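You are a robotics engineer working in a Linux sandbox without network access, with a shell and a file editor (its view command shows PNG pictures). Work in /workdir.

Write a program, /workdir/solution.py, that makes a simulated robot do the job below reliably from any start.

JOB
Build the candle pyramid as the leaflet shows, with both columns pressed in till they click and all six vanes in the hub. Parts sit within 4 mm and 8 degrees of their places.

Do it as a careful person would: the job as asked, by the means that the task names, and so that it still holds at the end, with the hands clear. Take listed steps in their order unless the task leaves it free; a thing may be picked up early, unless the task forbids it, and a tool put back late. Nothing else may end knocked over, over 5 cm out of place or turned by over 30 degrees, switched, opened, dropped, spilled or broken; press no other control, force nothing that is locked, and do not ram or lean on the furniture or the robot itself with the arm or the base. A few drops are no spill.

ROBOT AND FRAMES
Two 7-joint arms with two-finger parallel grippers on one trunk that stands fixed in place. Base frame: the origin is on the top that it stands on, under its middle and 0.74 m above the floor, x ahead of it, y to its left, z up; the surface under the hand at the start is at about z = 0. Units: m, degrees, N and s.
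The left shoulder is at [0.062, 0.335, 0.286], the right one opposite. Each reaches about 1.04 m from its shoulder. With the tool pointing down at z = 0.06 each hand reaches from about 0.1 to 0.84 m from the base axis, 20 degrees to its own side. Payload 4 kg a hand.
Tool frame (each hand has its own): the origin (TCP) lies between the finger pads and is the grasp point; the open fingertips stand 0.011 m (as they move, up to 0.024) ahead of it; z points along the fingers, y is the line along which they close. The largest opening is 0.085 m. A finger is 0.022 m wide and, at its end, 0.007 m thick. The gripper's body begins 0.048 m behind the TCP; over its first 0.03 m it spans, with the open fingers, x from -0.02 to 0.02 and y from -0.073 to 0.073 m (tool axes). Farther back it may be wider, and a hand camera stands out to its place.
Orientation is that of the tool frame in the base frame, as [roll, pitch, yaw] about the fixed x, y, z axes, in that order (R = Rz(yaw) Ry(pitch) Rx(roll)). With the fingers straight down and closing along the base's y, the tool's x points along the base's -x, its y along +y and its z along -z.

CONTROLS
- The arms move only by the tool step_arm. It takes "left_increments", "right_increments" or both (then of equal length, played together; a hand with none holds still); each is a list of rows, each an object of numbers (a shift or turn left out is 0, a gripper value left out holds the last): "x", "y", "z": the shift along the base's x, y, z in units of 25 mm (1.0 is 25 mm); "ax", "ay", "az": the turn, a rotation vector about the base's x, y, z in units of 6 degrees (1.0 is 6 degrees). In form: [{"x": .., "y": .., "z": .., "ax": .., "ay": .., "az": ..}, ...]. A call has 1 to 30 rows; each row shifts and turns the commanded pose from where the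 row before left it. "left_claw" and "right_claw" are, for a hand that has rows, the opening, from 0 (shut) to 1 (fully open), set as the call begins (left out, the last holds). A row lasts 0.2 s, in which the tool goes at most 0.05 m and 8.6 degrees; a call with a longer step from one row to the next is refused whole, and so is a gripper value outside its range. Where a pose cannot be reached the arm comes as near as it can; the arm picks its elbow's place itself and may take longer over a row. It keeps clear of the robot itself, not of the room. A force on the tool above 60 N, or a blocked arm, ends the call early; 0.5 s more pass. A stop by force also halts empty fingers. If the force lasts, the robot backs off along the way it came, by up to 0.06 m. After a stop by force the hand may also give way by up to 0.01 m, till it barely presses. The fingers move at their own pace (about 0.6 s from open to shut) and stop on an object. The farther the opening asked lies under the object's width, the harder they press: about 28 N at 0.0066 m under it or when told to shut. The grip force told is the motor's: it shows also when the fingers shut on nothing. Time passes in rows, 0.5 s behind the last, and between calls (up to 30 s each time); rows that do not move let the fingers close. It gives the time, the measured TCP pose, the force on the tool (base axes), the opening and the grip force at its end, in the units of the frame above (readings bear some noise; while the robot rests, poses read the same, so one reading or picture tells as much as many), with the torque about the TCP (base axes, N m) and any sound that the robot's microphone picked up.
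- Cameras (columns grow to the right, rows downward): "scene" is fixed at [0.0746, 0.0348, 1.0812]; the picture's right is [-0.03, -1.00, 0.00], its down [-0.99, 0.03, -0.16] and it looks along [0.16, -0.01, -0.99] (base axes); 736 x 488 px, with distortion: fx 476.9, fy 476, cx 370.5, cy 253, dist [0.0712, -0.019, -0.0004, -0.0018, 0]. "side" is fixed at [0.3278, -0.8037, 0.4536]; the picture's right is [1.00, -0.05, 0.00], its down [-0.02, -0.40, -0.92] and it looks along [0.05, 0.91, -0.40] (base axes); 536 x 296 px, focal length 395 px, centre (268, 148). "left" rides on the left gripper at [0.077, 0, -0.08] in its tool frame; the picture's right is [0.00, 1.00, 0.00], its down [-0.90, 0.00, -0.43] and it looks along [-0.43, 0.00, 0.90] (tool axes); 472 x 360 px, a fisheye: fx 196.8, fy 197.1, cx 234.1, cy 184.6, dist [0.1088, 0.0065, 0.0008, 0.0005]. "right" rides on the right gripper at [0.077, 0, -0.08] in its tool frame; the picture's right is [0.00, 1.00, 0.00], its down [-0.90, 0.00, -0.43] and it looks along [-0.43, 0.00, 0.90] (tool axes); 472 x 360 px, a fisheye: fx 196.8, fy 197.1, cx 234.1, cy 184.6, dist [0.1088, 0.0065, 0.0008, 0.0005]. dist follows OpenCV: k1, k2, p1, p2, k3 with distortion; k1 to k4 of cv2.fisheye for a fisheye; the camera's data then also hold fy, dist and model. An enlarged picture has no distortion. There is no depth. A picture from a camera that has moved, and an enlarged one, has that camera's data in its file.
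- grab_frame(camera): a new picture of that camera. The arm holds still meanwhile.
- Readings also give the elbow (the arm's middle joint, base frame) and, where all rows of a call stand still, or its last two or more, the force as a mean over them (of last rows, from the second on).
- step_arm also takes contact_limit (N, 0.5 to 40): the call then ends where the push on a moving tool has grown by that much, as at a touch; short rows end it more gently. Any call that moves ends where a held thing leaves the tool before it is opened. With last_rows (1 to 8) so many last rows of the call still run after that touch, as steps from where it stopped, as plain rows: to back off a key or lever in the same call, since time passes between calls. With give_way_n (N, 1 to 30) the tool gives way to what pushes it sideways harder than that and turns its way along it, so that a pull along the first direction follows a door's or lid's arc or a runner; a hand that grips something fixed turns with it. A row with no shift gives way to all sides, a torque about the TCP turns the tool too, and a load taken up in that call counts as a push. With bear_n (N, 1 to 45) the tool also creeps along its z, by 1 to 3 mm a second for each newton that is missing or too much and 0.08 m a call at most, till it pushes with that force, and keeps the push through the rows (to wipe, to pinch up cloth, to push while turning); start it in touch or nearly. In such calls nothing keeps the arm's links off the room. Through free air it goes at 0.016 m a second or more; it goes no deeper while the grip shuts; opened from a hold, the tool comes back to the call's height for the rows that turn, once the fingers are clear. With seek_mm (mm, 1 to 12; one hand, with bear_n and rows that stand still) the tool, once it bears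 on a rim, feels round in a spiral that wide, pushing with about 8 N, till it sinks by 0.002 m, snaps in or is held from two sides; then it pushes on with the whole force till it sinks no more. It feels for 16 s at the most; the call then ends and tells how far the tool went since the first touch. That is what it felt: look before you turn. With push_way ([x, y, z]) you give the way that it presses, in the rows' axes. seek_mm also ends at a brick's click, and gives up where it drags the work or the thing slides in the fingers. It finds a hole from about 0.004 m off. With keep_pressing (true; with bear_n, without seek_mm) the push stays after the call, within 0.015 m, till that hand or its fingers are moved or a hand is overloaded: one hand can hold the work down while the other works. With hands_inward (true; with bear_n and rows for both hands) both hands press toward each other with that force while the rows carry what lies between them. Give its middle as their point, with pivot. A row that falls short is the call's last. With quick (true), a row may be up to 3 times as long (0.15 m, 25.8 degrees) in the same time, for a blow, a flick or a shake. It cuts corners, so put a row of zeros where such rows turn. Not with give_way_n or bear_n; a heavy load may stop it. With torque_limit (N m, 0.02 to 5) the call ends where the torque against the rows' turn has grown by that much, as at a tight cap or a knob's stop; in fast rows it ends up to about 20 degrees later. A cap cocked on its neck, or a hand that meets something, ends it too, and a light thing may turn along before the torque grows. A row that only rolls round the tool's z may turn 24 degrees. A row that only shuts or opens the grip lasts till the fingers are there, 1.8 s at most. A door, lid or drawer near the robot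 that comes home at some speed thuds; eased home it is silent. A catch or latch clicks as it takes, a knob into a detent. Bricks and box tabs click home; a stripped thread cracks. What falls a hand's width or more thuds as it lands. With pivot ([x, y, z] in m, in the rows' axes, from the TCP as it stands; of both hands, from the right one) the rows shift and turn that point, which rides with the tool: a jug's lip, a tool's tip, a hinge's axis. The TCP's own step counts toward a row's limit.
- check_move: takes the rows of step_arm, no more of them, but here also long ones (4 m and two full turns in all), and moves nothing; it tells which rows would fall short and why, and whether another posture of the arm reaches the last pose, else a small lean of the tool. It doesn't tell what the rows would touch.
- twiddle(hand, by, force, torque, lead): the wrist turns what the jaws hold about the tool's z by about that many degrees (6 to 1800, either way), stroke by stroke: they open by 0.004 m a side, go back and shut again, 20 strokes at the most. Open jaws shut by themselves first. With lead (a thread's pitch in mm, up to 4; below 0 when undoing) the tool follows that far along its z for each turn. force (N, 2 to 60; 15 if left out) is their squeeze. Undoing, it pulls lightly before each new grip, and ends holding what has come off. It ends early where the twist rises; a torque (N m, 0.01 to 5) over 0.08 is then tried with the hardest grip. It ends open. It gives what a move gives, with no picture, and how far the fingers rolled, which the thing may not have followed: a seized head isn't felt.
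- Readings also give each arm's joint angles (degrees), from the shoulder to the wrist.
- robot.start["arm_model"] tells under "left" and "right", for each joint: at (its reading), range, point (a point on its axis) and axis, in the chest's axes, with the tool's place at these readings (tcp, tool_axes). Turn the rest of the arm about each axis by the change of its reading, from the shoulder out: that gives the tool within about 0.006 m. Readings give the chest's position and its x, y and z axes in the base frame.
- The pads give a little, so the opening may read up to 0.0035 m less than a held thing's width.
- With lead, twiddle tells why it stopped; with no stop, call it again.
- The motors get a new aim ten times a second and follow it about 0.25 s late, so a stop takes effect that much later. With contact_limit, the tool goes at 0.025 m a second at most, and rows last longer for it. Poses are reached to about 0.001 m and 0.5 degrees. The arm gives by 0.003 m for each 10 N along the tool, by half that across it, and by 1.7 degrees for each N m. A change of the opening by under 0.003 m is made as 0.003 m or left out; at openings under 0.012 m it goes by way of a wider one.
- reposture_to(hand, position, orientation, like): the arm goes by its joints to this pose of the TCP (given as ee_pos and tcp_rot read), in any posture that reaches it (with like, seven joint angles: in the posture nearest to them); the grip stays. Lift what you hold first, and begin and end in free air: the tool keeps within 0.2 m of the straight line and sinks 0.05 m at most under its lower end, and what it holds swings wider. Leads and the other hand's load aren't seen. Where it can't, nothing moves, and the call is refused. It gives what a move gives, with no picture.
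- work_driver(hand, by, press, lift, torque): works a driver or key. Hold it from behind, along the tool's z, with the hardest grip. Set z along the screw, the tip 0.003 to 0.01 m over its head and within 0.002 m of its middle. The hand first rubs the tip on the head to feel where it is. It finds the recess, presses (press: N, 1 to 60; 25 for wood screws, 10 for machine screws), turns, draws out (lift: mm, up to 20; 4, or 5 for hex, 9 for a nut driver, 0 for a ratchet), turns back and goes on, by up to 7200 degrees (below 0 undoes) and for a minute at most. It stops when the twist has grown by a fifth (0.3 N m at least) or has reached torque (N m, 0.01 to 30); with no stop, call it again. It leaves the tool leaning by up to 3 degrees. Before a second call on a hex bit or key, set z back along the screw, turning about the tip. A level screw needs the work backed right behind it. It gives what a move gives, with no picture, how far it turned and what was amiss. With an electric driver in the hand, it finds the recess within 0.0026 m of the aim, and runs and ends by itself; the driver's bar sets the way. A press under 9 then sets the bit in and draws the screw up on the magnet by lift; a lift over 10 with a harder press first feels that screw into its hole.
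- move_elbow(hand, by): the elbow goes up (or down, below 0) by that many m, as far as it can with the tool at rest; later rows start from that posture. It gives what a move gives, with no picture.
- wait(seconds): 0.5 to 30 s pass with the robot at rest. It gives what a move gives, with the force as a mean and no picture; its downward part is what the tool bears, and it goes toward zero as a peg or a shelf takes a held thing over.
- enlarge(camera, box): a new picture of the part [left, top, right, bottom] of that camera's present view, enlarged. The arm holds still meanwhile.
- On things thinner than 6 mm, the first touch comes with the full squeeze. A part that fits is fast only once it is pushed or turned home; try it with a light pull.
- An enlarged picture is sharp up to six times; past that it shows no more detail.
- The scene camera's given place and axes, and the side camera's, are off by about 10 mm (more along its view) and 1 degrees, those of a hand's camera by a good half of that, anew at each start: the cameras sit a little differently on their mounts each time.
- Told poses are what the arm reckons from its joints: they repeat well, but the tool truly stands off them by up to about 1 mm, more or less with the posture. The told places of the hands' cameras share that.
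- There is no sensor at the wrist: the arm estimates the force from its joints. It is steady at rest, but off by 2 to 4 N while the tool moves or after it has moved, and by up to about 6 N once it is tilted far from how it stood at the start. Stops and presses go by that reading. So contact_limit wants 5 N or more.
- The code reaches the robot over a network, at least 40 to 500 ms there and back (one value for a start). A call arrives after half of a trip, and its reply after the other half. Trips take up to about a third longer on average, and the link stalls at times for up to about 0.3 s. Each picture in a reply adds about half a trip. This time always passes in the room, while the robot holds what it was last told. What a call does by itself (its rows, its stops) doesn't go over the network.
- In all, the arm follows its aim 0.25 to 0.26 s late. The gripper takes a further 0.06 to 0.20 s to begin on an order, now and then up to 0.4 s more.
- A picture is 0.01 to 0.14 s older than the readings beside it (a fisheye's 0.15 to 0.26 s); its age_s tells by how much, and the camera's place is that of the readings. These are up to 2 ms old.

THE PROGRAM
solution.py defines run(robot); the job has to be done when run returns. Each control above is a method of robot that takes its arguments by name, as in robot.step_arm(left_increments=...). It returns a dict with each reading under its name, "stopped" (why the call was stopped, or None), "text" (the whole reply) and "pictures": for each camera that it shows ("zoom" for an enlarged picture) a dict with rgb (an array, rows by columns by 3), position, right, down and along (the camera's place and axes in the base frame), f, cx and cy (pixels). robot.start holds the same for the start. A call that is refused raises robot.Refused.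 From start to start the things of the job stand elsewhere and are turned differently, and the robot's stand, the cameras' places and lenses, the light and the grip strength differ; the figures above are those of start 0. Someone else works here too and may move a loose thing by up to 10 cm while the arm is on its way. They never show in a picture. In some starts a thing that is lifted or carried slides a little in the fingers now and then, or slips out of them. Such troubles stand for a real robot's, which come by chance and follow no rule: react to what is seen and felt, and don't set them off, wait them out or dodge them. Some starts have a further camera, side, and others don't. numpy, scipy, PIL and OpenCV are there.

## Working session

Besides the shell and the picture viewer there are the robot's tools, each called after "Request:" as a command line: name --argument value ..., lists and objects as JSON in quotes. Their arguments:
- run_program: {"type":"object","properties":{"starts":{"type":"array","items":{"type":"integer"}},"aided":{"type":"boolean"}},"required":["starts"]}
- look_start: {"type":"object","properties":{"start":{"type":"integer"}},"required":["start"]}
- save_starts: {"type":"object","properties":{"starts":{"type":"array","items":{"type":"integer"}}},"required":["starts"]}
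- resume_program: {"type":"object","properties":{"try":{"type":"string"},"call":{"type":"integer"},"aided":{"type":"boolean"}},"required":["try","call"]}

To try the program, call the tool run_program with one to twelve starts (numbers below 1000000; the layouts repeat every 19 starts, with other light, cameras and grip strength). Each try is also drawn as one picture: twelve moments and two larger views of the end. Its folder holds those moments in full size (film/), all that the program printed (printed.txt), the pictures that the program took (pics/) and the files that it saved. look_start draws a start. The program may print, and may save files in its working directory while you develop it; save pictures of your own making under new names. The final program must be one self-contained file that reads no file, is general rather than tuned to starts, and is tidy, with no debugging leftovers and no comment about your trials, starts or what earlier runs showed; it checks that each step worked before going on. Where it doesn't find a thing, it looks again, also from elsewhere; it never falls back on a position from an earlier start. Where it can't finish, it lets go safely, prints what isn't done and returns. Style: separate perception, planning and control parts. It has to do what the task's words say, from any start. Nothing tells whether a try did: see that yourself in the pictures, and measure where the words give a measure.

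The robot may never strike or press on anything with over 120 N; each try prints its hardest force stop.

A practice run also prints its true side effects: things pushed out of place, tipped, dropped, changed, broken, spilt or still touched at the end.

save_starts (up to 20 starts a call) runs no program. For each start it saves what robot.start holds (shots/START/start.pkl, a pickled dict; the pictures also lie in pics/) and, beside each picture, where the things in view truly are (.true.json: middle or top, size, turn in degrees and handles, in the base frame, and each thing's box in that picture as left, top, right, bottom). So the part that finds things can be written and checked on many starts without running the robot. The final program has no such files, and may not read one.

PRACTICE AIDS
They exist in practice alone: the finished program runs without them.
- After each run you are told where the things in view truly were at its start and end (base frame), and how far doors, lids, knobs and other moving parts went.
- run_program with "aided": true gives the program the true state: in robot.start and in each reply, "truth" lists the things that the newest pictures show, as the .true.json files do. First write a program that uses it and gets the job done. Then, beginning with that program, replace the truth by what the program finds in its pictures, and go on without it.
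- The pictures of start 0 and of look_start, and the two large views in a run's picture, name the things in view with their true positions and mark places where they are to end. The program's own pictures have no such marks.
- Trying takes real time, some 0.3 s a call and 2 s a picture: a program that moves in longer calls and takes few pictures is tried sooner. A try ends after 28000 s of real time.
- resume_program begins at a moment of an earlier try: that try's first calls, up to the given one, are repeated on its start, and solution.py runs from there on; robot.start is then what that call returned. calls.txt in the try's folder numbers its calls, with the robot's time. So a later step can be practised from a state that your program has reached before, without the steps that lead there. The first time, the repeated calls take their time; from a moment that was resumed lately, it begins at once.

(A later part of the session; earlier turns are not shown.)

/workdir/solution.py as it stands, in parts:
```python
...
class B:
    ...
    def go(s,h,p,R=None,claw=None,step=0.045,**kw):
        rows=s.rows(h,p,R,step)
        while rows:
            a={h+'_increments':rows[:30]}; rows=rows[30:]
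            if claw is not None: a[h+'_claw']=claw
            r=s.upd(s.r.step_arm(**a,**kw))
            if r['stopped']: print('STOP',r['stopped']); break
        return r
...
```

View /workdir/view/a.png

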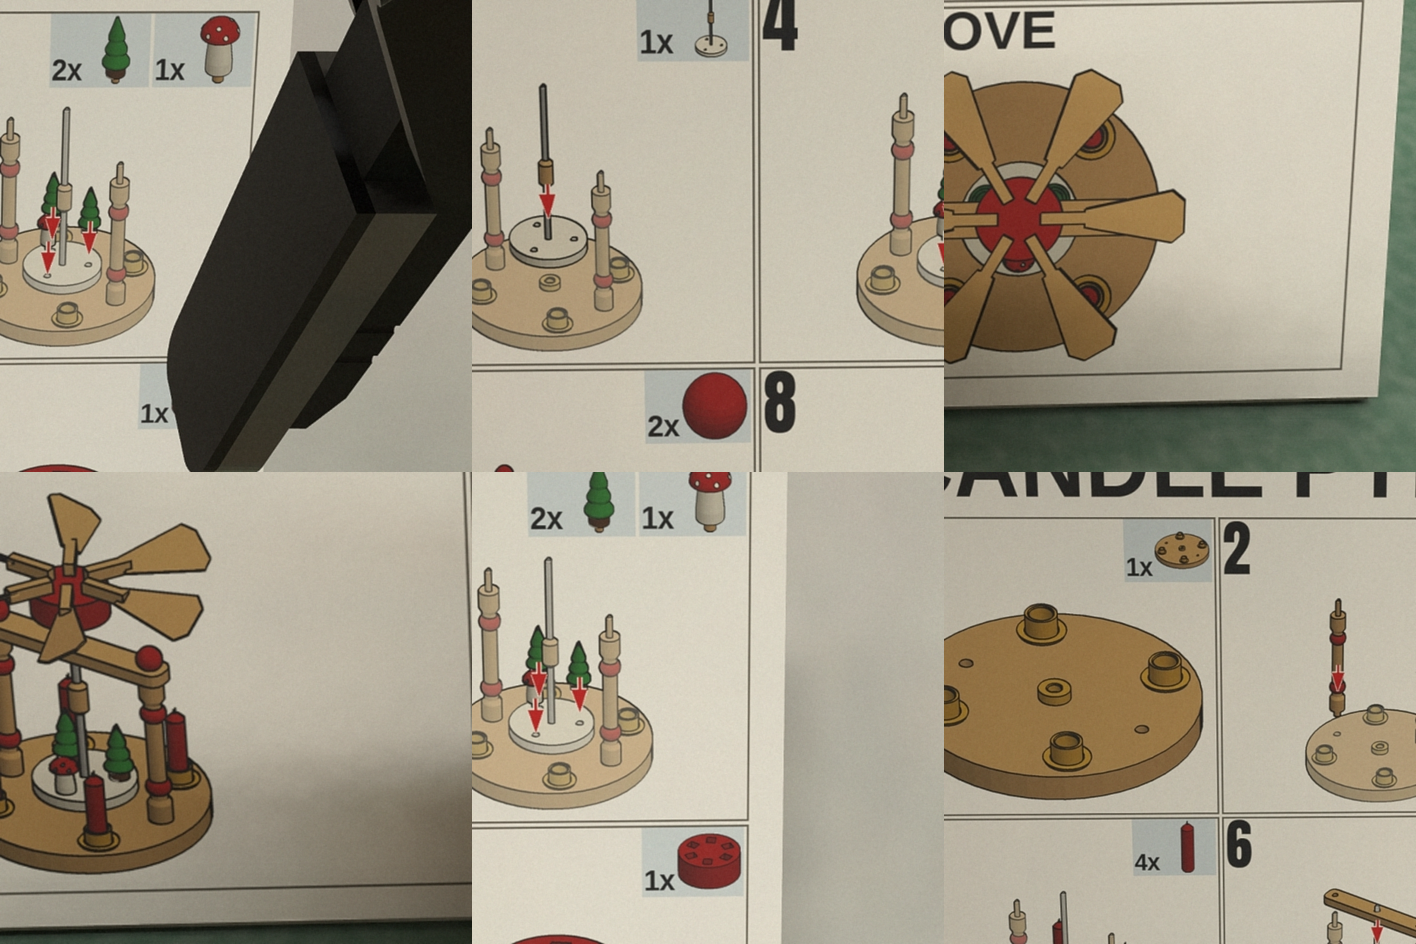

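View /workdir/view/b.png

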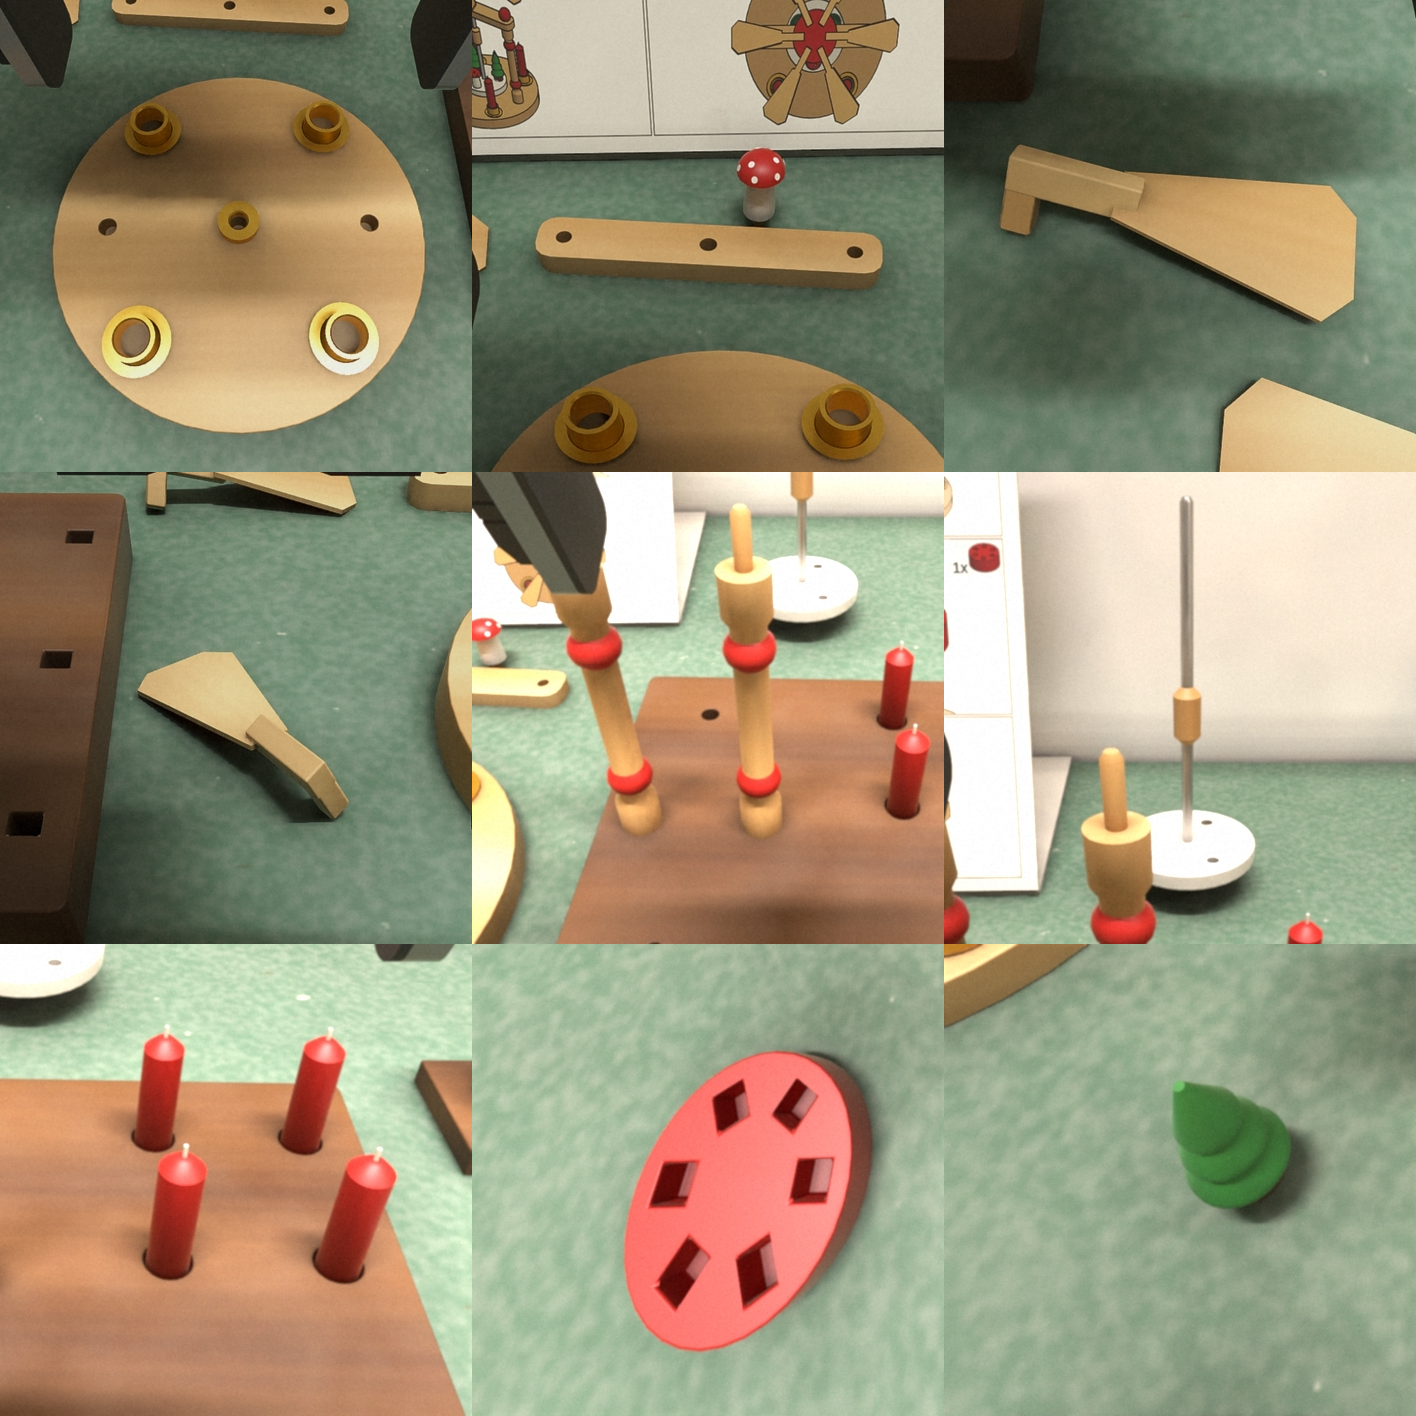

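```bash
cd /workdir && python3 -c "
import json,glob,collections
A=collections.defaultdict(list)
for i in range(19):
    seen={}
    for f in glob.glob(f'shots/{i}/pics/*.true.json'):
        d=json.load(open(f))
        for t in d['things']:
            seen[(t['name'],tuple(t['centre']))]=t
    for k,t in seen.items(): A[t['name']].append((i,t))
for n,l in A.items():
    print('==',n,len(l),l[0][1]['size'], set(k for i,t in l for k in t))
    if n in('red candle',): continue
    print('; '.join(f\"{i}:{t['centre']} y{t['yaw']:.0f} t{t['tilt']}\".replace(', ',',').replace('0.','.') for i,t in l))
"
```

```text
== round pyramid base 19 [0.18, 0.18, 0.029] {'size', 'tilt', 'yaw', 'name', 'box', 'centre', 'foot_top_z'}
0:[.332,.002,.015] y-89 t0; 1:[.261,.06,.015] y8 t0; 2:[.312,-.099,.015] y-89 t0; 3:[.341,.024,.015] y-90 t0; 4:[.323,-.002,.015] y-85 t0; 5:[.297,.207,.015] y-92 t0; 6:[.307,-.078,.015] y-90 t0; 7:[.34,.093,.015] y-90 t0; 8:[.282,.055,.015] y-90 t0; 9:[.332,.005,.015] y-90 t0; 10:[.337,.031,.015] y-93 t0; 11:[.244,.044,.015] y91 t0; 12:[.332,.105,.015] y-90 t0; 13:[.342,.007,.015] y-87 t0; 14:[.332,-.095,.015] y-90 t0; 15:[.332,.105,.015] y-90 t0; 16:[.282,-.045,.015] y-90 t0; 17:[.334,.193,.015] y-90 t0; 18:[.326,-.002,.015] y-97 t0
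== red column knob 38 [0.019, 0.019, 0.017] {'size', 'tilt', 'yaw', 'name', 'box', 'centre', 'foot_top_z'}
0:[.159,-.2,.009] y133 t0; 0:[.101,-.243,.009] y70 t0; 1:[.222,-.312,.009] y175 t0; 1:[.178,-.287,.009] y-173 t0; 2:[.583,-.329,.009] y-41 t0; 2:[.109,-.273,.009] y102 t0; 3:[.027,-.15,.009] y-6 t0; 3:[.182,-.306,.009] y60 t0; 4:[.507,-.059,.009] y-140 t0; 4:[.219,-.173,.009] y57 t0; 5:[.162,.141,.009] y28 t0; 5:[.246,-.043,.009] y53 t0; 6:[.144,-.222,.009] y30 t0; 6:[.058,-.408,.009] y7 t0; 7:[.232,-.029,.009] y141 t0; 7:[.087,-.118,.009] y-151 t0; 8:[.165,-.205,.009] y104 t0; 8:[.136,-.339,.009] y53 t0; 9:[.168,-.066,.009] y-85 t0; 9:[.253,-.346,.009] y118 t0; 10:[.26,-.369,.009] y-127 t0; 10:[.081,-.214,.009] y-161 t0; 11:[.468,-.257,.009] y-12 t0; 11:[.076,-.07,.009] y69 t0; 12:[.206,.174,.009] y-83 t0; 12:[.341,-.269,.009] y127 t0; 13:[.157,-.24,.009] y-37 t0; 13:[.286,-.375,.009] y116 t0; 14:[.178,-.377,.009] y104 t0; 14:[.471,-.168,.009] y-41 t0; 15:[.125,-.217,.009] y93 t0; 15:[.11,-.029,.009] y105 t0; 16:[.111,-.253,.009] y-173 t0; 16:[.149,-.3,.009] y88 t0; 17:[.402,-.163,.009] y165 t0; 17:[.218,.031,.009] y23 t0; 18:[.181,-.322,.009] y-169 t0; 18:[.155,-.192,.009] y99 t0
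== white turntable 19 [0.076, 0.075, 0.19] {'size', 'tilt', 'yaw', 'name', 'box', 'centre', 'foot_top_z'}
0:[.57,-.209,.095] y-176 t0; 1:[.571,-.196,.095] y169 t0; 2:[.447,-.251,.099] y-90 t0; 3:[.452,-.143,.099] y-90 t0; 4:[.546,-.279,.095] y23 t0; 5:[.568,.007,.095] y-141 t0; 6:[.599,-.339,.095] y-143 t0; 7:[.56,-.087,.095] y38 t0; 8:[.098,-.123,.095] y-75 t0; 9:[.571,-.205,.095] y-71 t0; 10:[.591,-.203,.095] y-131 t0; 11:[.56,-.218,.095] y151 t0; 12:[.16,-.2,.095] y178 t0; 13:[.546,-.223,.095] y6 t0; 14:[.469,-.249,.099] y-85 t0; 15:[.581,-.089,.095] y-32 t0; 16:[.403,-.204,.099] y-89 t0; 17:[.548,-.112,.095] y76 t0; 18:[.541,-.203,.095] y117 t0
== small toadstool 19 [0.021, 0.021, 0.035] {'size', 'tilt', 'yaw', 'name', 'box', 'centre', 'foot_top_z'}
0:[.509,-.014,.018] y-162 t0; 1:[.572,-.106,.018] y120 t0; 2:[.246,-.36,.018] y-178 t0; 3:[.206,.064,.018] y47 t0; 4:[.456,-.036,.018] y141 t0; 5:[.19,-.148,.018] y128 t0; 6:[.435,-.219,.009] y-91 t81; 7:[.178,.032,.018] y81 t0; 8:[.419,.05,.028] y107 t0; 9:[.464,-.346,.018] y-117 t0; 10:[.306,-.357,.018] y5 t0; 11:[.41,.068,.009] y-158 t81; 12:[.482,.108,.018] y34 t0; 13:[.515,-.067,.018] y81 t0; 14:[.21,-.424,.018] y-103 t0; 15:[.447,.152,.009] y-48 t81; 16:[.268,-.403,.018] y-112 t0; 17:[.557,.004,.018] y105 t0; 18:[.386,-.365,.018] y110 t0
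== small fir tree 38 [0.021, 0.021, 0.053] {'size', 'tilt', 'yaw', 'name', 'box', 'centre', 'foot_top_z'}
0:[.218,-.131,.027] y-27 t0; 0:[.204,-.3,.027] y-117 t0; 1:[.506,-.306,.027] y-4 t0; 1:[.461,-.021,.027] y104 t0; 2:[.211,-.283,.027] y80 t0; 2:[.331,-.457,.027] y93 t0; 3:[.513,-.313,.027] y-26 t0; 3:[.264,-.329,.027] y-148 t0; 4:[.266,-.208,.027] y-7 t0; 4:[.163,-.164,.027] y135 t0; 5:[.279,.045,.027] y159 t0; 5:[.406,-.171,.027] y-118 t0; 6:[.315,-.494,.009] y-149 t98; 6:[.177,-.277,.027] y-155 t0; 7:[.506,.031,.027] y129 t0; 7:[.237,-.198,.027] y-108 t0; 8:[.358,-.303,.027] y-62 t0; 8:[.186,-.155,.027] y0 t0; 9:[.18,-.019,.027] y98 t0; 9:[.211,-.253,.027] y155 t0; 10:[.156,-.272,.027] y-56 t0; 10:[.225,-.193,.027] y-177 t0; 11:[.458,.107,.027] y154 t0; 11:[.148,-.12,.027] y3 t0; 12:[.175,.087,.027] y171 t0; 12:[.52,-.167,.027] y-4 t0; 13:[.341,-.376,.027] y118 t0; 13:[.422,-.066,.008] y174 t102; 14:[.391,-.466,.027] y164 t0; 14:[.27,-.264,.027] y7 t0; 15:[.203,.122,.027] y122 t0; 15:[.162,.011,.027] y-60 t0; 16:[.486,-.027,.018] y173 t54; 16:[.194,-.25,.027] y-145 t0; 17:[.149,-.044,.027] y95 t0; 17:[.176,.141,.027] y-128 t0; 18:[.528,-.085,.008] y142 t102; 18:[.502,-.322,.027] y-141 t0
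== red candle 76 [0.014, 0.014, 0.06] {'size', 'tilt', 'yaw', 'name', 'box', 'centre', 'foot_top_z'}
== cross bar 19 [0.152, 0.024, 0.01] {'size', 'tilt', 'yaw', 'name', 'box', 'centre', 'foot_top_z'}
0:[.484,.008,.005] y-94 t0; 1:[.445,.106,.005] y117 t0; 2:[.5,.056,.005] y-86 t0; 3:[.482,.041,.005] y77 t0; 4:[.486,.058,.005] y-93 t0; 5:[.42,.2,.005] y91 t0; 6:[.466,-.044,.005] y-99 t0; 7:[.48,.102,.005] y-92 t0; 8:[.43,.048,.005] y-88 t0; 9:[.474,-.023,.005] y88 t0; 10:[.481,.036,.005] y80 t0; 11:[.385,.068,.005] y-92 t0; 12:[.486,.215,.005] y102 t0; 13:[.466,.027,.005] y89 t0; 14:[.462,-.041,.005] y92 t0; 15:[.479,.108,.005] y-87 t0; 16:[.453,-.045,.005] y-83 t0; 17:[.464,.19,.005] y-92 t0; 18:[.495,.034,.005] y-78 t0
== red vane hub 19 [0.056, 0.055, 0.022] {'size', 'tilt', 'yaw', 'name', 'box', 'centre', 'foot_top_z'}
0:[.135,-.126,.011] y92 t0; 1:[.117,-.124,.011] y-42 t0; 2:[.151,.124,.011] y-95 t0; 3:[.613,-.164,.011] y143 t0; 4:[.053,-.199,.011] y61 t0; 5:[.156,.002,.011] y-32 t0; 6:[.123,-.104,.011] y-52 t0; 7:[.267,.253,.011] y72 t0; 8:[.11,-.02,.011] y-72 t0; 9:[.216,-.163,.011] y22 t0; 10:[.106,-.043,.011] y81 t0; 11:[.044,-.181,.011] y-38 t0; 12:[.115,-.091,.011] y-33 t0; 13:[.195,.034,.011] y12 t0; 14:[.078,-.141,.011] y38 t0; 15:[.181,-.123,.011] y-159 t0; 16:[.066,-.082,.011] y-168 t0; 17:[.157,-.176,.011] y77 t0; 18:[.17,.049,.011] y74 t0
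== wooden vane 57 [0.092, 0.035, 0.028] {'size', 'tilt', 'yaw', 'name', 'box', 'centre', 'foot_top_z'}
0:[.423,.416,.006] y151 t32; 0:[.16,.268,.006] y5 t32; 0:[.201,.16,.007] y-102 t39; 1:[.28,.332,.021] y90 t5; 1:[.263,.434,.006] y-17 t32; 1:[.413,.401,.007] y33 t39; 2:[.214,.23,.007] y153 t39; 2:[.393,.047,.006] y163 t32; 2:[.384,.311,.007] y174 t39; 3:[.124,.048,.006] y-77 t32; 3:[.272,.178,.021] y-90 t5; 3:[.342,.303,.021] y90 t5; 4:[.062,.185,.007] y32 t39; 4:[.311,.329,.007] y-144 t39; 4:[.487,.362,.007] y-128 t39; 5:[.099,.188,.006] y65 t32; 5:[.173,.363,.007] y155 t39; 5:[.332,.553,.007] y24 t39; 6:[.272,.203,.021] y90 t5; 6:[.139,.201,.007] y-14 t39; 6:[.342,.203,.021] y90 t5; 7:[.301,.434,.021] y89 t5; 7:[.159,.15,.006] y171 t32; 7:[.371,.433,.021] y89 t5; 8:[.254,.436,.006] y70 t32; 8:[.039,.115,.007] y-134 t39; 8:[.494,.401,.006] y-91 t32; 9:[.145,.252,.007] y154 t39; 9:[.322,.164,.006] y-55 t32; 9:[.342,.302,.021] y90 t5; 10:[.183,-.079,.006] y-98 t32; 10:[.475,.341,.006] y-168 t32; 10:[.37,.329,.011] y-100 t89; 11:[.352,.208,.007] y-28 t39; 11:[.046,.214,.007] y-70 t39; 11:[.304,.357,.021] y86 t5; 12:[.137,.482,.007] y97 t39; 12:[.16,.244,.006] y-43 t32; 12:[.322,.454,.007] y165 t39; 13:[.21,.362,.007] y79 t39; 13:[.094,.145,.007] y-143 t39; 13:[.342,.303,.021] y90 t5; 14:[.272,.203,.021] y90 t5; 14:[.186,.143,.006] y-98 t32; 14:[.342,.203,.021] y90 t5; 15:[.289,.448,.007] y136 t39; 15:[.506,.295,.007] y-81 t39; 15:[.196,.222,.006] y-114 t32; 16:[.065,.197,.007] y-157 t39; 16:[.107,.047,.007] y-94 t39; 16:[.199,.104,.007] y-31 t39; 17:[.128,.473,.006] y145 t32; 17:[.171,.335,.006] y-51 t32; 17:[.476,.475,.007] y80 t39; 18:[.339,.158,.006] y133 t32; 18:[.351,.37,.007] y81 t39; 18:[.083,.191,.007] y-154 t39
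```

View /workdir/runs/004_start0/film.png

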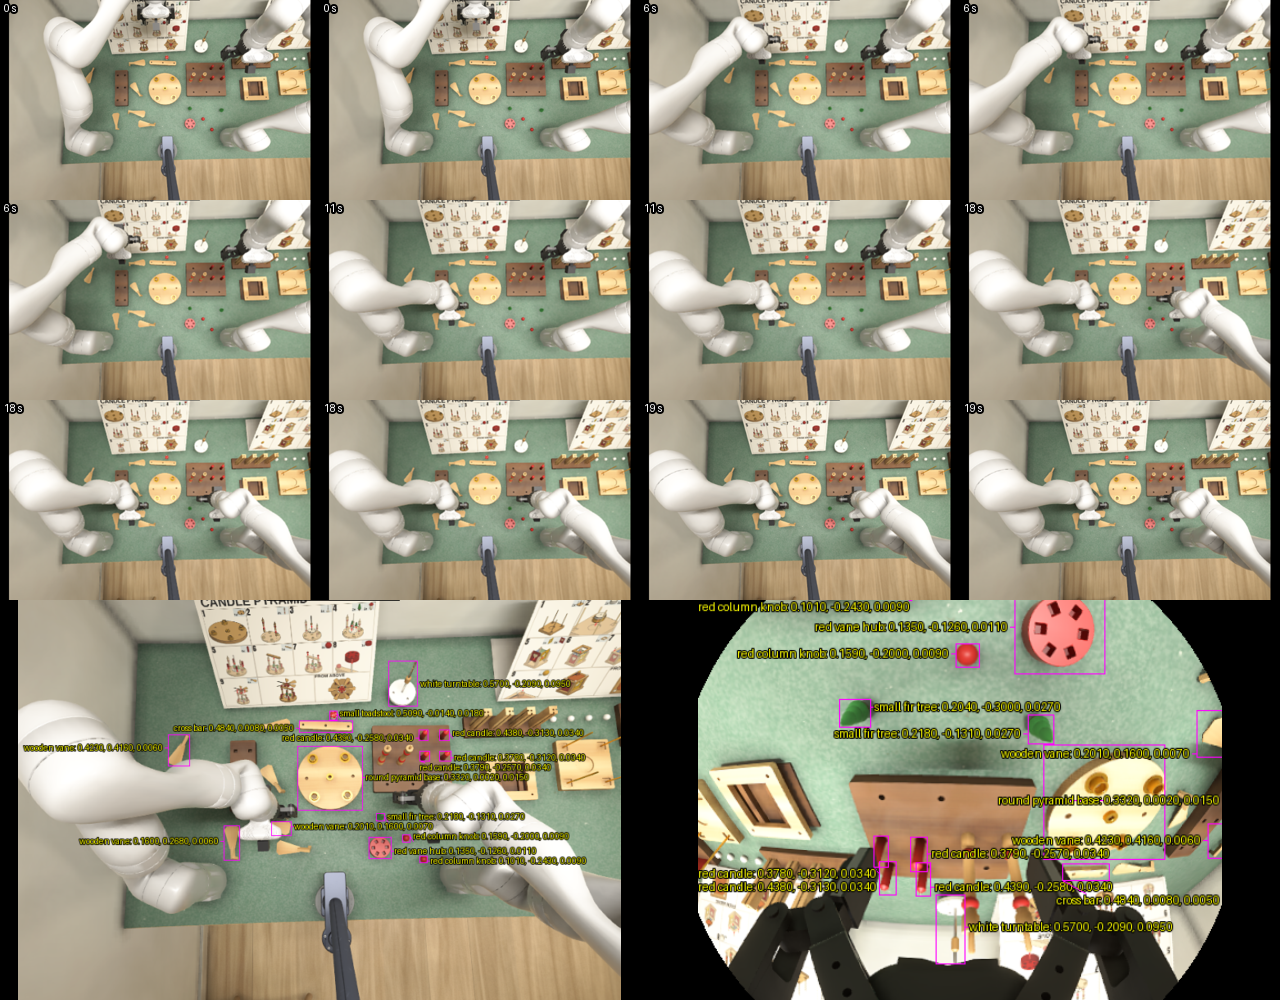

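```bash
cd /workdir && cat > dev/k0.py <<'E'
import pickle,numpy as np
from scipy.spatial.transform import Rotation as Rot
np.set_printoptions(precision=4,suppress=True,linewidth=200)
for st in (0,5):
  s=pickle.load(open(f'shots/{st}/start.pkl','rb'))
  for h in('left','right'):
    m=s['arm_model'][h]; at=np.array(m['at']); P=np.array(m['point']); A=np.array(m['axis']); A/=np.linalg.norm(A,axis=1)[:,None]
    T=np.eye(4); out=[]
    for i in range(7):
        out.append((T[:3,:3]@P[i]+T[:3,3],T[:3,:3]@A[i]))
        R=Rot.from_rotvec(A[i]*np.radians(-at[i])).as_matrix(); D=np.eye(4); D[:3,:3]=R; D[:3,3]=P[i]-R@P[i]; T=T@D
    print(st,h)
    if st==0:
      for p,a in out: print(p,a)
    print('tcp',T[:3,:3]@m['tcp']+T[:3,3],(T[:3,:3]@np.array(m['tool_axes']).T).T.ravel())
for i in range(19):
    s=pickle.load(open(f'shots/{i}/start.pkl','rb'))
    o=[]
    for h in('left','right'):
        p=s['pictures'][h]; R=Rot.from_euler('xyz',s[h+'_tcp_rot'],degrees=True).as_matrix()
        o+=[R.T@(p['position']-s[h+'_ee_pos']),R.T@p['along'],p['cx'],p['cy'],p['fy']]
    if i<3: print(*o,p['dist'])
    print(i,s['left_joint angles'],s['right_joint angles'])
E
python3 dev/k0.py
```

```text
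0 left
[ 0.06    0.33   -0.1283] [ 0.  0. -1.]
[ 0.06    0.3354 -0.    ] [-0.0001  1.      0.    ]
[0.0599 0.3418 0.2104] [ 0.0001 -0.      1.    ]
[0.06   0.3353 0.4208] [-0.0001  1.      0.    ]
[0.06   0.329  0.6292] [-0.  0.  1.]
[0.06   0.3289 0.7352] [-0.0001  1.      0.    ]
[0.0599 0.3286 0.9027] [-0.0001 -0.      1.    ]
tcp [0.0599 0.3286 1.0447] [-1.     -0.     -0.0001  0.     -1.     -0.     -0.0001 -0.      1.    ]
0 right
[ 0.06   -0.33   -0.1283] [0. 0. 1.]
[ 0.06   -0.3354 -0.    ] [-0.  1.  0.]
[ 0.06   -0.3417  0.2104] [ 0.0001 -0.     -1.    ]
[ 0.06   -0.3354  0.4208] [-0.0001  1.      0.    ]
[ 0.0601 -0.329   0.6292] [ 0.0001 -0.     -1.    ]
[ 0.06   -0.3288  0.7352] [-0.0001  1.      0.    ]
[ 0.0601 -0.3287  0.9026] [ 0.0001  0.     -1.    ]
tcp [ 0.06   -0.3287  1.0447] [-1.     -0.     -0.0001  0.     -1.     -0.     -0.0001 -0.      1.    ]
5 left
tcp [0.0602 0.3288 1.0447] [-1.     -0.      0.0001  0.     -1.      0.      0.0001  0.      1.    ]
5 right
tcp [ 0.0601 -0.3285  1.0447] [-1.      0.0001  0.0002 -0.0001 -1.      0.0001  0.0002  0.0001  1.    ]
[ 0.0767  0.0005 -0.0793] [-0.4316  0.0007  0.9021] 234.1 184.6 197.1 [ 0.0772 -0.0002 -0.08  ] [-0.4311  0.0013  0.9023] 234.1 184.6 197.1 [0.1088 0.0065 0.0008 0.0005]
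0 [21.7, 38.1, -21.9, 52.8, 13.3, 91.1, 141.1] [117.8, -31.9, 71.8, 102.5, 30.2, 88.7, 130.3]
[ 0.0771 -0.0005 -0.0793] [-0.4303 -0.0011  0.9027] 234.1 184.6 197.1 [ 0.077   0.0003 -0.0797] [-0.4319 -0.0015  0.9019] 234.1 184.6 197.1 [0.1088 0.0065 0.0008 0.0005]
1 [-7.1, 15.7, -37.8, 92.5, 9.9, 75.1, 147.6] [-35.7, 35.7, -78.3, 86.3, 34.9, 86.2, 137.3]
[ 0.077   0.0003 -0.0795] [-0.4301 -0.001   0.9028] 234.1 184.6 197.1 [ 0.0767 -0.0003 -0.0796] [-0.4308  0.      0.9025] 234.1 184.6 197.1 [0.1088 0.0065 0.0008 0.0005]
2 [39.7, 45.6, 3.7, 41.3, -2.7, 93.1, 142.7] [-21.1, 12.9, 21.2, 84.2, -4.7, 83.7, -137.7]
3 [1.2, 23.2, -37.5, 90.9, 14.6, 71.0, 138.7] [-23.9, 31.7, -63.2, 81.5, 28.2, 83.6, 141.1]
4 [13.5, 22.9, -25.7, 82.7, 10.0, 76.7, 140.2] [36.6, 19.8, 56.9, 98.0, -17.3, 71.7, -155.7]
5 [23.1, 38.1, 61.2, 78.9, -33.1, 81.9, -143.0] [38.5, 16.0, -5.6, 80.3, 1.6, 83.7, 136.0]
6 [21.5, 38.7, -22.2, 56.2, 13.7, 87.3, 140.2] [-6.5, 23.4, 33.8, 83.2, -13.1, 77.3, -139.0]
7 [-18.4, 23.0, -44.9, 81.2, 16.2, 82.3, 153.6] [8.3, 23.1, -32.6, 82.9, 12.6, 77.4, 138.6]
8 [-8.6, 20.8, -44.9, 94.1, 15.3, 71.4, 140.7] [-27.2, 34.6, -66.0, 88.3, 32.0, 78.1, 138.2]
9 [16.7, 36.8, -25.8, 60.6, 15.2, 85.6, 140.9] [111.4, -32.2, 66.0, 102.1, 29.2, 92.0, 131.9]
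10 [24.2, 37.8, -17.4, 46.2, 10.6, 97.2, 143.2] [45.2, 19.4, 73.7, 92.9, -18.8, 81.9, -149.6]
11 [5.2, 18.6, -31.4, 79.2, 9.6, 84.9, 143.8] [-46.2, 35.6, -79.4, 85.8, 35.1, 87.2, 147.0]
12 [-38.9, 28.1, -73.3, 82.8, 26.8, 88.7, 146.9] [5.7, 23.7, -35.2, 85.8, 13.9, 74.8, 137.7]
13 [-3.3, 18.3, -40.1, 82.3, 11.7, 83.6, 143.2] [-30.7, 33.3, -68.8, 87.9, 31.2, 80.4, 139.9]
14 [41.1, 22.7, -7.4, 86.2, 3.1, 71.3, 131.0] [-20.6, 26.6, 20.5, 85.1, -9.6, 70.0, -137.6]
15 [-41.5, 41.7, -80.4, 86.0, 41.1, 86.6, 141.3] [-3.1, 18.9, -39.3, 87.0, 12.1, 78.4, 142.8]
16 [25.8, 39.6, -16.5, 52.8, 10.4, 88.8, 141.2] [26.5, 13.5, 52.3, 92.8, -10.9, 79.0, -152.9]
17 [-33.0, 34.3, -69.1, 92.5, 32.8, 76.3, 139.1] [0.0, 22.4, -37.8, 92.3, 14.4, 70.3, 139.6]
18 [13.9, 23.7, -26.5, 81.5, 10.6, 77.3, 139.2] [114.8, -32.0, 69.3, 102.6, 29.7, 89.8, 131.1]
```

```bash
mkdir -p /workdir/src && cd /workdir && cat > src/a_geometry.py <<'E'
"""Builds the candle pyramid of the leaflet with a two-armed robot.

The file has these parts, in this order: geometry, the shapes of the kit, perception, planning, control, the job.
Lengths are in metres and angles in degrees, unless a name or a docstring says otherwise.
"""
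import itertools
import math

import cv2
import numpy as np
from scipy import ndimage
from scipy.spatial import ConvexHull, cKDTree
from scipy.spatial.transform import Rotation

# ======================================================================================================================
# Geometry
# ======================================================================================================================

MM = 0.001
X, Y, Z = np.eye(3)
HANDS = ("left", "right")


def unit(v):
    v = np.asarray(v, float)
    return v / np.maximum(np.linalg.norm(v, axis=-1, keepdims=True), 1e-12)


def norm(v):
    return np.linalg.norm(v, axis=-1)


def wrap(angle, period=360.0):
    return (angle + period / 2) % period - period / 2


def heading(v):
    return math.degrees(math.atan2(v[1], v[0]))


def angle_between(a, b):
    return math.degrees(math.acos(np.clip(unit(a) @ unit(b), -1, 1)))


def turn(axis, angle):
    """The rotation matrix about an axis."""
    x, y, z = unit(axis)
    c, s = math.cos(math.radians(angle)), math.sin(math.radians(angle))
    k = np.array([[0, -z, y], [z, 0, -x], [-y, x, 0]])
    return np.eye(3) + s * k + (1 - c) * k @ k


def turn_onto(a, b):
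    """The least rotation that takes direction a to direction b."""
    axis = np.cross(a, b)
    if norm(axis) < 1e-9:
        axis = np.cross(a, X if abs(unit(a)[0]) < 0.9 else Y)
    return turn(axis, angle_between(a, b))


def rotation_vector(rot):
    return Rotation.from_matrix(rot).as_rotvec(degrees=True)


def pose(place=(0, 0, 0), rot=None):
    out = np.eye(4)
    out[:3, 3] = place
    if rot is not None:
        out[:3, :3] = rot
    return out


def spin(angle):
    """The pose that turns about z."""
    return pose(rot=turn(Z, angle))


def inverse(t):
    return pose(-t[:3, :3].T @ t[:3, 3], t[:3, :3].T)


def carry(t, points):
    """Points given in frame t, in the frame that t is given in."""
    return np.asarray(points) @ t[:3, :3].T + t[:3, 3]


def shifted(t, by):
    return pose(t[:3, 3] + by, t[:3, :3])


def nudged(t, step):
    """A pose moved by (shift in metres, rotation vector in radians) in its own axes."""
    return t @ pose(step[:3], Rotation.from_rotvec(step[3:]).as_matrix())


def difference(a, b):
    """The step with which nudged takes pose a to pose b."""
    d = inverse(a) @ b
    return np.concatenate([d[:3, 3], Rotation.from_matrix(d[:3, :3]).as_rotvec()])


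def between(a, b, share):
    rot = Rotation.from_rotvec(share * Rotation.from_matrix(b[:3, :3] @ a[:3, :3].T).as_rotvec()).as_matrix()
    return pose(a[:3, 3] + share * (b[:3, 3] - a[:3, 3]), rot @ a[:3, :3])


def lean(t):
    """How far a pose's z is off the vertical."""
    return angle_between(t[:3, 2], Z)


def ring(radius, count, phase=0.0, z=0.0):
    a = np.radians(phase + 360.0 * np.arange(count) / count)
    return np.stack([radius * np.cos(a), radius * np.sin(a), np.full(count, z)], 1)
E
cat > dev/kin.py <<'E'
class Kinematics:
    """One arm: shoulder, elbow and wrist as a ball joint, a hinge and a ball joint."""

    def __init__(self, model, chest):
        points, axes, frame = np.array(model["point"]), unit(model["axis"]), np.eye(4)
        straight = []
        for point, axis, at in zip(points, axes, model["at"]):
            straight.append((carry(frame, point), frame[:3, :3] @ axis))
            rot = turn(axis, -at)
            frame = frame @ pose(point - rot @ point, rot)
        self.signs = np.array([np.sign(axis[2 if i % 2 == 0 else 1]) for i, (_, axis) in enumerate(straight)])
        heights = [point[2] for point, _ in straight]
        self.shoulder = np.array([straight[0][0][0], straight[0][0][1], heights[1]]) + chest
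        self.upper, self.fore = heights[3] - heights[1], heights[5] - heights[3]
        self.hand = carry(frame, model["tcp"])[2] - heights[5]
        self.limits = np.array(model["range"])

    def forward(self, joints):
        """The tool's pose, the elbow and the wrist."""
        q = np.asarray(joints) * self.signs
        rot = turn(Z, q[0]) @ turn(Y, q[1])
        elbow = self.shoulder + self.upper * rot[:, 2]
        rot = rot @ turn(Z, q[2]) @ turn(Y, q[3])
        wrist = elbow + self.fore * rot[:, 2]
        rot = rot @ turn(Z, q[4]) @ turn(Y, q[5]) @ turn(Z, q[6] + 180)
        return pose(wrist + self.hand * rot[:, 2], rot), elbow, wrist

    @staticmethod
    def _ball(rots, flip):
        """The z, y, z angles of rotations, with the y angle of the given sign."""
        bend = flip * np.arccos(np.clip(rots[:, 2, 2], -1, 1))
        return np.degrees([np.arctan2(flip * rots[:, 1, 2], flip * rots[:, 0, 2]), bend,
                           np.arctan2(flip * rots[:, 2, 1], -flip * rots[:, 2, 0])]).T

    def postures(self, tool, swings):
        """The joint angles [4, swings, 7] and the elbows for a tool pose; a swing of 0 has the elbow highest."""
        wrist = tool[:3, 3] - self.hand * tool[:3, 2]
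        span = norm(wrist - self.shoulder)
        cos_bend = (span ** 2 - self.upper ** 2 - self.fore ** 2) / (2 * self.upper * self.fore)
        if abs(cos_bend) >= 1:
            return None, None
        way = (wrist - self.shoulder) / span
        up = unit(Z - way[2] * way)
        along = (span ** 2 + self.upper ** 2 - self.fore ** 2) / (2 * span)
        a = np.radians(swings)[:, None]
        out = np.cos(a) * up + np.sin(a) * np.cross(way, up)
        elbows = self.shoulder + along * way + math.sqrt(self.upper ** 2 - along ** 2) * out
        upper, fore, hinge = unit(elbows - self.shoulder), unit(wrist - elbows), np.cross(out, way)
        at_shoulder = np.stack([np.cross(hinge, upper), hinge, upper], 2)
        at_wrist = np.stack([np.cross(hinge, fore), hinge, fore], 1) @ (tool[:3, :3] * [-1, -1, 1])
        bend = np.full((len(swings), 1), math.degrees(math.acos(cos_bend)))
        joints = [np.hstack([self._ball(at_shoulder, a), bend, self._ball(at_wrist, b)])
                  for a in (1, -1) for b in (1, -1)]
        return np.array(joints) * self.signs, elbows

    def slack(self, joints):
        """How far the joint nearest to an end of its range is from it."""
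        return np.minimum(joints - self.limits[:, 0], self.limits[:, 1] - joints).min(-1)
E
cat > dev/exp.py <<'E'
import pickle, time, os, sys
np.set_printoptions(precision=4,suppress=True,linewidth=200)
DOWN=np.diag([-1.,1.,-1.])
MOUNT=pose([0.077,0,-0.08],turn(Y,-25.5)@np.array([[0,-1,0],[1,0,0],[0,0,1.]]))
def toolrot(yaw,tilt=0):
    # camera side points toward heading yaw ; tilt>0 lowers the camera side
    return turn(Z,yaw+180)@turn(Y,-tilt)@DOWN
class E:
    def __init__(s,robot):
        s.r=robot; s.last=dict(robot.start); s.log=[]
        m=robot.start.get('arm_model') or pickle.load(open('/workdir/shots/0/start.pkl','rb'))['arm_model']
        s.k={h:Kinematics(m[h],np.array(robot.start['chest position'])) for h in HANDS}
    def T(s,h): return pose(s.last[h+'_ee_pos'],Rotation.from_euler('xyz',s.last[h+'_tcp_rot'],degrees=True).as_matrix())
    def upd(s,r):
        s.last.update(r)
        ex=[l for l in r['text'].split('\n') if not l.startswith(('left_','right_','t:','chest','left joints','right joints'))]
        if ex or r['stopped']: print('  >>',r['stopped'],ex)
        return r
    def rows(s,T0,T,step=0.045,rot=8):
        d=T[:3,3]-T0[:3,3]; rv=rotation_vector(T[:3,:3]@T0[:3,:3].T)
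        n=int(max(1,math.ceil(norm(d)/step),math.ceil(norm(rv)/rot)))
        return [dict(zip(['x','y','z','ax','ay','az'],[float(v) for v in list(d/n/0.025)+list(rv/n/6)]))]*n
    def go(s,h,T,claw=None,step=0.045,still=0,**kw):
        rows=s.rows(s.T(h),T,step)+[{}]*still
        while rows:
            a={h+'_increments':rows[:30]}; rows=rows[30:]
            if claw is not None: a[h+'_claw']=claw
            r=s.upd(s.r.step_arm(**a,**kw))
            if r['stopped']: break
        return r
    def by(s,h,d,**kw): return s.go(h,shifted(s.T(h),np.array(d)),**kw)
    def claw(s,h,w,n=1): return s.upd(s.r.step_arm(**{h+'_increments':[{}]*n,h+'_claw':w/0.085}))
    def ik(s,h,T):
        sw=np.arange(-80,81,10.); q,el=s.k[h].postures(T,sw)
        if q is None: return None
        sl=s.k[h].slack(q); c=np.abs(sw)[None]*0.5+np.abs(q-np.array(s.last[h+'_joint angles'])).sum(-1)*0.1+np.maximum(0,25-sl)*3+1e4*(sl<2)
        i=np.unravel_index(c.argmin(),c.shape)
        return q[i] if c[i]<1e4 else None
    def rep(s,h,T):
        q=s.ik(h,T)
        if q is None: print('no ik',h,T[:3,3]); return False
        t=s.last['t']
        try: r=s.upd(s.r.reposture_to(hand=h,position=T[:3,3].tolist(),orientation=Rotation.from_matrix(T[:3,:3]).as_euler('xyz',degrees=True).tolist(),like=q.tolist()))
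        except s.r.Refused as e: print('refused',e); return False
        if s.verbose: print('rep',h,'dt %.1f'%(r['t']-t),q.round(0),np.round(r[h+'_joint angles']-q,0),(difference(T,s.T(h))*[1e3,1e3,1e3,57,57,57]).round(1))
        return True
    verbose=True
    def trans(s,h,T,zs=0.27):
        c=s.T(h)
        if c[2,3]<zs-0.01: s.by(h,[0,0,zs-c[2,3]])
        if not s.rep(h,shifted(T,[0,0,max(0,zs-T[2,3])])): return False
        s.go(h,T,still=1); return True
    def cam(s,h): return s.T(h)@MOUNT
    def zoom(s,h,P,radius,name):
        c=carry(inverse(s.cam(h)),P); r=np.hypot(c[0],c[1]); th=math.atan2(r,c[2]); td=th*(1+0.1088*th**2+0.0065*th**4)
        u,v=196.8*td*c[0]/r+234.1,197.1*td*c[1]/r+184.6; half=max(25,200*math.atan(radius/norm(c)))
        box=[int(max(0,u-half)),int(max(0,v-half)),int(min(472,u+half)),int(min(360,v+half))]
        return s.box(h,box,name)
    def box(s,h,box,name):
        t=time.time()
        r=s.r.enlarge(camera=h,box=box) if box else s.r.grab_frame(camera=h)
        p=dict(list(r['pictures'].values())[0]); p.update(name=name,hand=h,box=box,T={k:s.T(k) for k in HANDS},opening={k:s.last[k+'_opening'] for k in HANDS},dt=time.time()-t)
        s.log.append(p); return p
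    def viewpose(s,P,yaw,elev,dist,off=8):
        # camera sits toward heading yaw of P, elev degrees above it
        R=toolrot(yaw,64.5+off-elev); d=turn(Z,yaw)@np.array([math.cos(math.radians(elev)),0,math.sin(math.radians(elev))])
        return pose(np.array(P)+dist*d-R@MOUNT[:3,3],R)
    def look(s,h,P,yaw,elev,dist,radius,name,off=8,direct=False):
        T=s.viewpose(P,yaw,elev,dist,off)
        if direct: s.go(h,T,still=1)
        elif not s.trans(h,T): return
        return s.zoom(h,P,radius,name)
    def dump(s,f='log.pkl'): pickle.dump(s.log,open(f,'wb'))
E
cat > dev/e1.py <<'E'
def run(robot):
    print(os.getcwd(), os.path.exists('/workdir/shots/0/start.pkl'), os.cpu_count())
    t=time.time(); a=np.random.rand(600,600); [a@a for i in range(10)]; sum(i*i for i in range(2000000)); print('cpu',time.time()-t)
    e=E(robot); B=np.array([0.332,0.002,0.018])
    e.rep('right',pose([0.35,-0.45,0.33],toolrot(180)))
    for i,(yaw,el,d) in enumerate([(180,72,.25),(180,50,.27),(90,72,.25),(90,45,.27),(0,80,.28),(135,90,.22),(-90,72,.25),(-135,60,.25)]):
        e.look('left',B,yaw,el,d,0.105,'base')
    e.zoom('left',B,0.105,'base_again')
    e.trans('left',pose([0.58,0.1,0.33],toolrot(180,20)))
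    for w in (0.085,0.04,0.014,0):
        e.claw('left',w); print(e.last['left_opening'],e.last['t'])
        e.box('left',[96,160,376,360],'fing%d'%(w*1000))
    e.claw('left',0.085)
    e.rep('left',pose([0.35,0.4,0.33],toolrot(180)))
    for i,(yaw,el,d) in enumerate([(180,72,.25),(180,50,.27),(-90,72,.28),(-90,55,.3),(0,80,.28),(-135,90,.22),(90,72,.25),(135,60,.25)]):
        e.look('right',B,yaw,el,d,0.105,'base')
    e.trans('right',pose([0.58,0.0,0.33],toolrot(180,20)))
    for w in (0.085,0.04,0.014,0):
        e.claw('right',w); print(e.last['right_opening'],e.last['t'])
        e.box('right',[96,160,376,360],'fing%d'%(w*1000))
    e.dump()
    for p in e.log:
        C=pose(p['position'],np.stack([p['right'],p['down'],p['along']],1))
        print(p['name'],p['hand'],(difference(p['T'][p['hand']]@MOUNT,C)*[1e3,1e3,1e3,57,57,57]).round(2),round(p['dt'],2))
E
cat src/a_geometry.py dev/kin.py dev/exp.py dev/e1.py > solution.py; python3 -c "
import time,numpy as np
t=time.time(); a=np.random.rand(600,600); [a@a for i in range(10)]; sum(i*i for i in range(2000000)); print('cpu',time.time()-t)"
```

```text
cpu 0.12795805931091309
```

Request:
run_program --starts '[0]'

```text
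start 0: the program ran to its end; ended at 166 s after 88 calls; force stops 0; side effects: none; picture: runs/005_start0/film.png
truly, at the start (base frame, m): round pyramid base middle [0.332, 0.002, 0.015], turned -89.0 degrees; red column knob middle [0.159, -0.2, 0.009], turned 133.0 degrees; red column knob middle [0.101, -0.243, 0.009], turned 70.0 degrees; white turntable middle [0.57, -0.209, 0.095], turned -176.0 degrees; small toadstool middle [0.509, -0.014, 0.018], turned -162.0 degrees; small fir tree middle [0.218, -0.131, 0.027], turned -27.0 degrees; small fir tree middle [0.204, -0.3, 0.027], turned -117.0 degrees; red candle middle [0.379, -0.257, 0.034], turned -91.0 degrees; red candle middle [0.378, -0.312, 0.034], turned -91.0 degrees; red candle middle [0.439, -0.258, 0.034], turned -91.0 degrees; red candle middle [0.438, -0.313, 0.034], turned -91.0 degrees; cross bar middle [0.484, 0.008, 0.005], turned -94.0 degrees; red vane hub middle [0.135, -0.126, 0.011], turned 92.0 degrees; wooden vane middle [0.423, 0.416, 0.006], turned 151.0 degrees; wooden vane middle [0.16, 0.268, 0.006], turned 5.0 degrees; wooden vane middle [0.201, 0.16, 0.007], turned -102.0 degrees
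truly, at the end (base frame, m): round pyramid base middle [0.332, 0.002, 0.015], turned -89.0 degrees; red column knob middle [0.159, -0.2, 0.009], turned 133.0 degrees; red column knob middle [0.101, -0.243, 0.009], turned 70.0 degrees; white turntable middle [0.57, -0.209, 0.095], turned -176.0 degrees; small toadstool middle [0.509, -0.014, 0.018], turned -162.0 degrees; small fir tree middle [0.218, -0.131, 0.027], turned -27.0 degrees; small fir tree middle [0.204, -0.3, 0.027], turned -117.0 degrees; red candle middle [0.379, -0.257, 0.034], turned -91.0 degrees; red candle middle [0.378, -0.312, 0.034], turned -91.0 degrees; red candle middle [0.439, -0.258, 0.034], turned -91.0 degrees; red candle middle [0.438, -0.313, 0.034], turned -91.0 degrees; cross bar middle [0.484, 0.008, 0.005], turned -94.0 degrees; red vane hub middle [0.135, -0.126, 0.011], turned 92.0 degrees; wooden vane middle [0.423, 0.416, 0.006], turned 151.0 degrees; wooden vane middle [0.16, 0.268, 0.006], turned 5.0 degrees; wooden vane middle [0.201, 0.16, 0.007], turned -102.0 degrees
None ['stops so far: 1']
rep right dt 3.4 [ 57.  14.  -0.  98.   7.  64. -60.] [-1.  0. -1. -0.  0.  0. -0.] [ 0.2 -0.2 -0.1  0.1 -0.3  0.2]
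  >> None ['stops so far: 1']
  >> None ['stops so far: 1']
  >> None ['stops so far: 1']
rep right dt 11.8 [ 31.  43. -41.  61.  20. 101. 159.] [-0.  2. -2. -1.  2.  0. -1.] [-0.5  0.  -0.1  0.2  0.   0.1]
  >> None ['stops so far: 1']
  >> None ['stops so far: 1']
  >> None ['stops so far: 1']
rep right dt 7.6 [51. 19. -0. 91.  0. 71. 39.] [-2.  0. -2. -0.  1. -0. -0.] [ 0.3  0.4 -0.   0.1  0.2 -0.3]
  >> None ['stops so far: 1']
  >> None ['stops so far: 1']
  >> None ['stops so far: 1']
rep right dt 2.4 [63. 21.  0. 88. 12. 75. 68.] [ 1. -0.  1.  0. -0. -0.  1.] [ 0.7  0.1  0.1 -0.1  0.1  0. ]
  >> None ['stops so far: 1']
  >> None ['stops so far: 1']
  >> None ['stops so far: 1']
rep right dt 4.3 [ 39.  31.  -0.  64.  13.  70. 139.] [-2. -0. -3.  0.  2. -0. -1.] [-0.1 -0.3  0.4 -0.1 -0.2 -0. ]
  >> None ['stops so far: 1']
  >> None ['stops so far: 1']
0.0852 162.1
  >> None ['stops so far: 1']
0.0396 163.5
  >> None ['stops so far: 1']
0.0137 164.8
  >> None ['stops so far: 1']
0.0 166.0
base left [ 0.64  0.36  0.94 -0.02 -0.01  0.09] 0.98
base left [ 0.51  0.17  1.    0.04 -0.05  0.09] 0.7
base left [ 0.11 -0.11  0.35  0.09  0.02  0.  ] 0.56
base left [ 0.43 -0.49  0.44  0.08  0.03  0.04] 0.57
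base left [-0.1  -0.19  0.37  0.04 -0.06  0.07] 0.65
base left [0.7  0.   0.37 0.03 0.03 0.06] 0.52
base left [-0.37  0.08  0.21 -0.02 -0.02 -0.01] 0.64
base left [-0.33  0.11  0.72 -0.07  0.05  0.06] 0.7
base_again left [-0.41  0.23  0.68 -0.05  0.04  0.05] 0.48
fing85 left [ 0.45 -0.22  0.48  0.01 -0.01  0.07] 0.76
fing40 left [ 0.55 -0.08  0.34  0.01 -0.01  0.08] 0.58
fing14 left [ 0.55 -0.15  0.41  0.01 -0.02  0.08] 0.53
fing0 left [ 0.55 -0.08  0.48  0.01 -0.02  0.08] 0.67
base right [-0.39 -0.37  0.14 -0.04  0.08  0.07] 0.65
base right [ 0.08 -0.6   0.18 -0.05  0.    0.12] 0.65
base right [ 0.29 -0.19  0.45 -0.08 -0.05 -0.03] 0.61
base right [ 0.21 -0.35  0.38 -0.12 -0.13 -0.03] 0.78
base right [-0.31  0.5   0.68  0.12 -0.08 -0.02] 0.55
base right [ 0.28 -0.22  0.15 -0.05 -0.    0.07] 0.49
base right [-0.6   0.58  0.79  0.1   0.02  0.  ] 0.51
base right [-0.58 -0.04  0.28  0.04  0.13  0.08] 0.52
fing85 right [-0.26 -0.42  0.08 -0.02  0.04  0.15] 0.67
fing40 right [-0.26 -0.5   0.15 -0.03  0.04  0.15] 0.59
fing14 right [-0.26 -0.5   0.15 -0.03  0.04  0.15] 0.76
fing0 right [-0.26 -0.5   0.15 -0.03  0.04  0.15] 0.49
```

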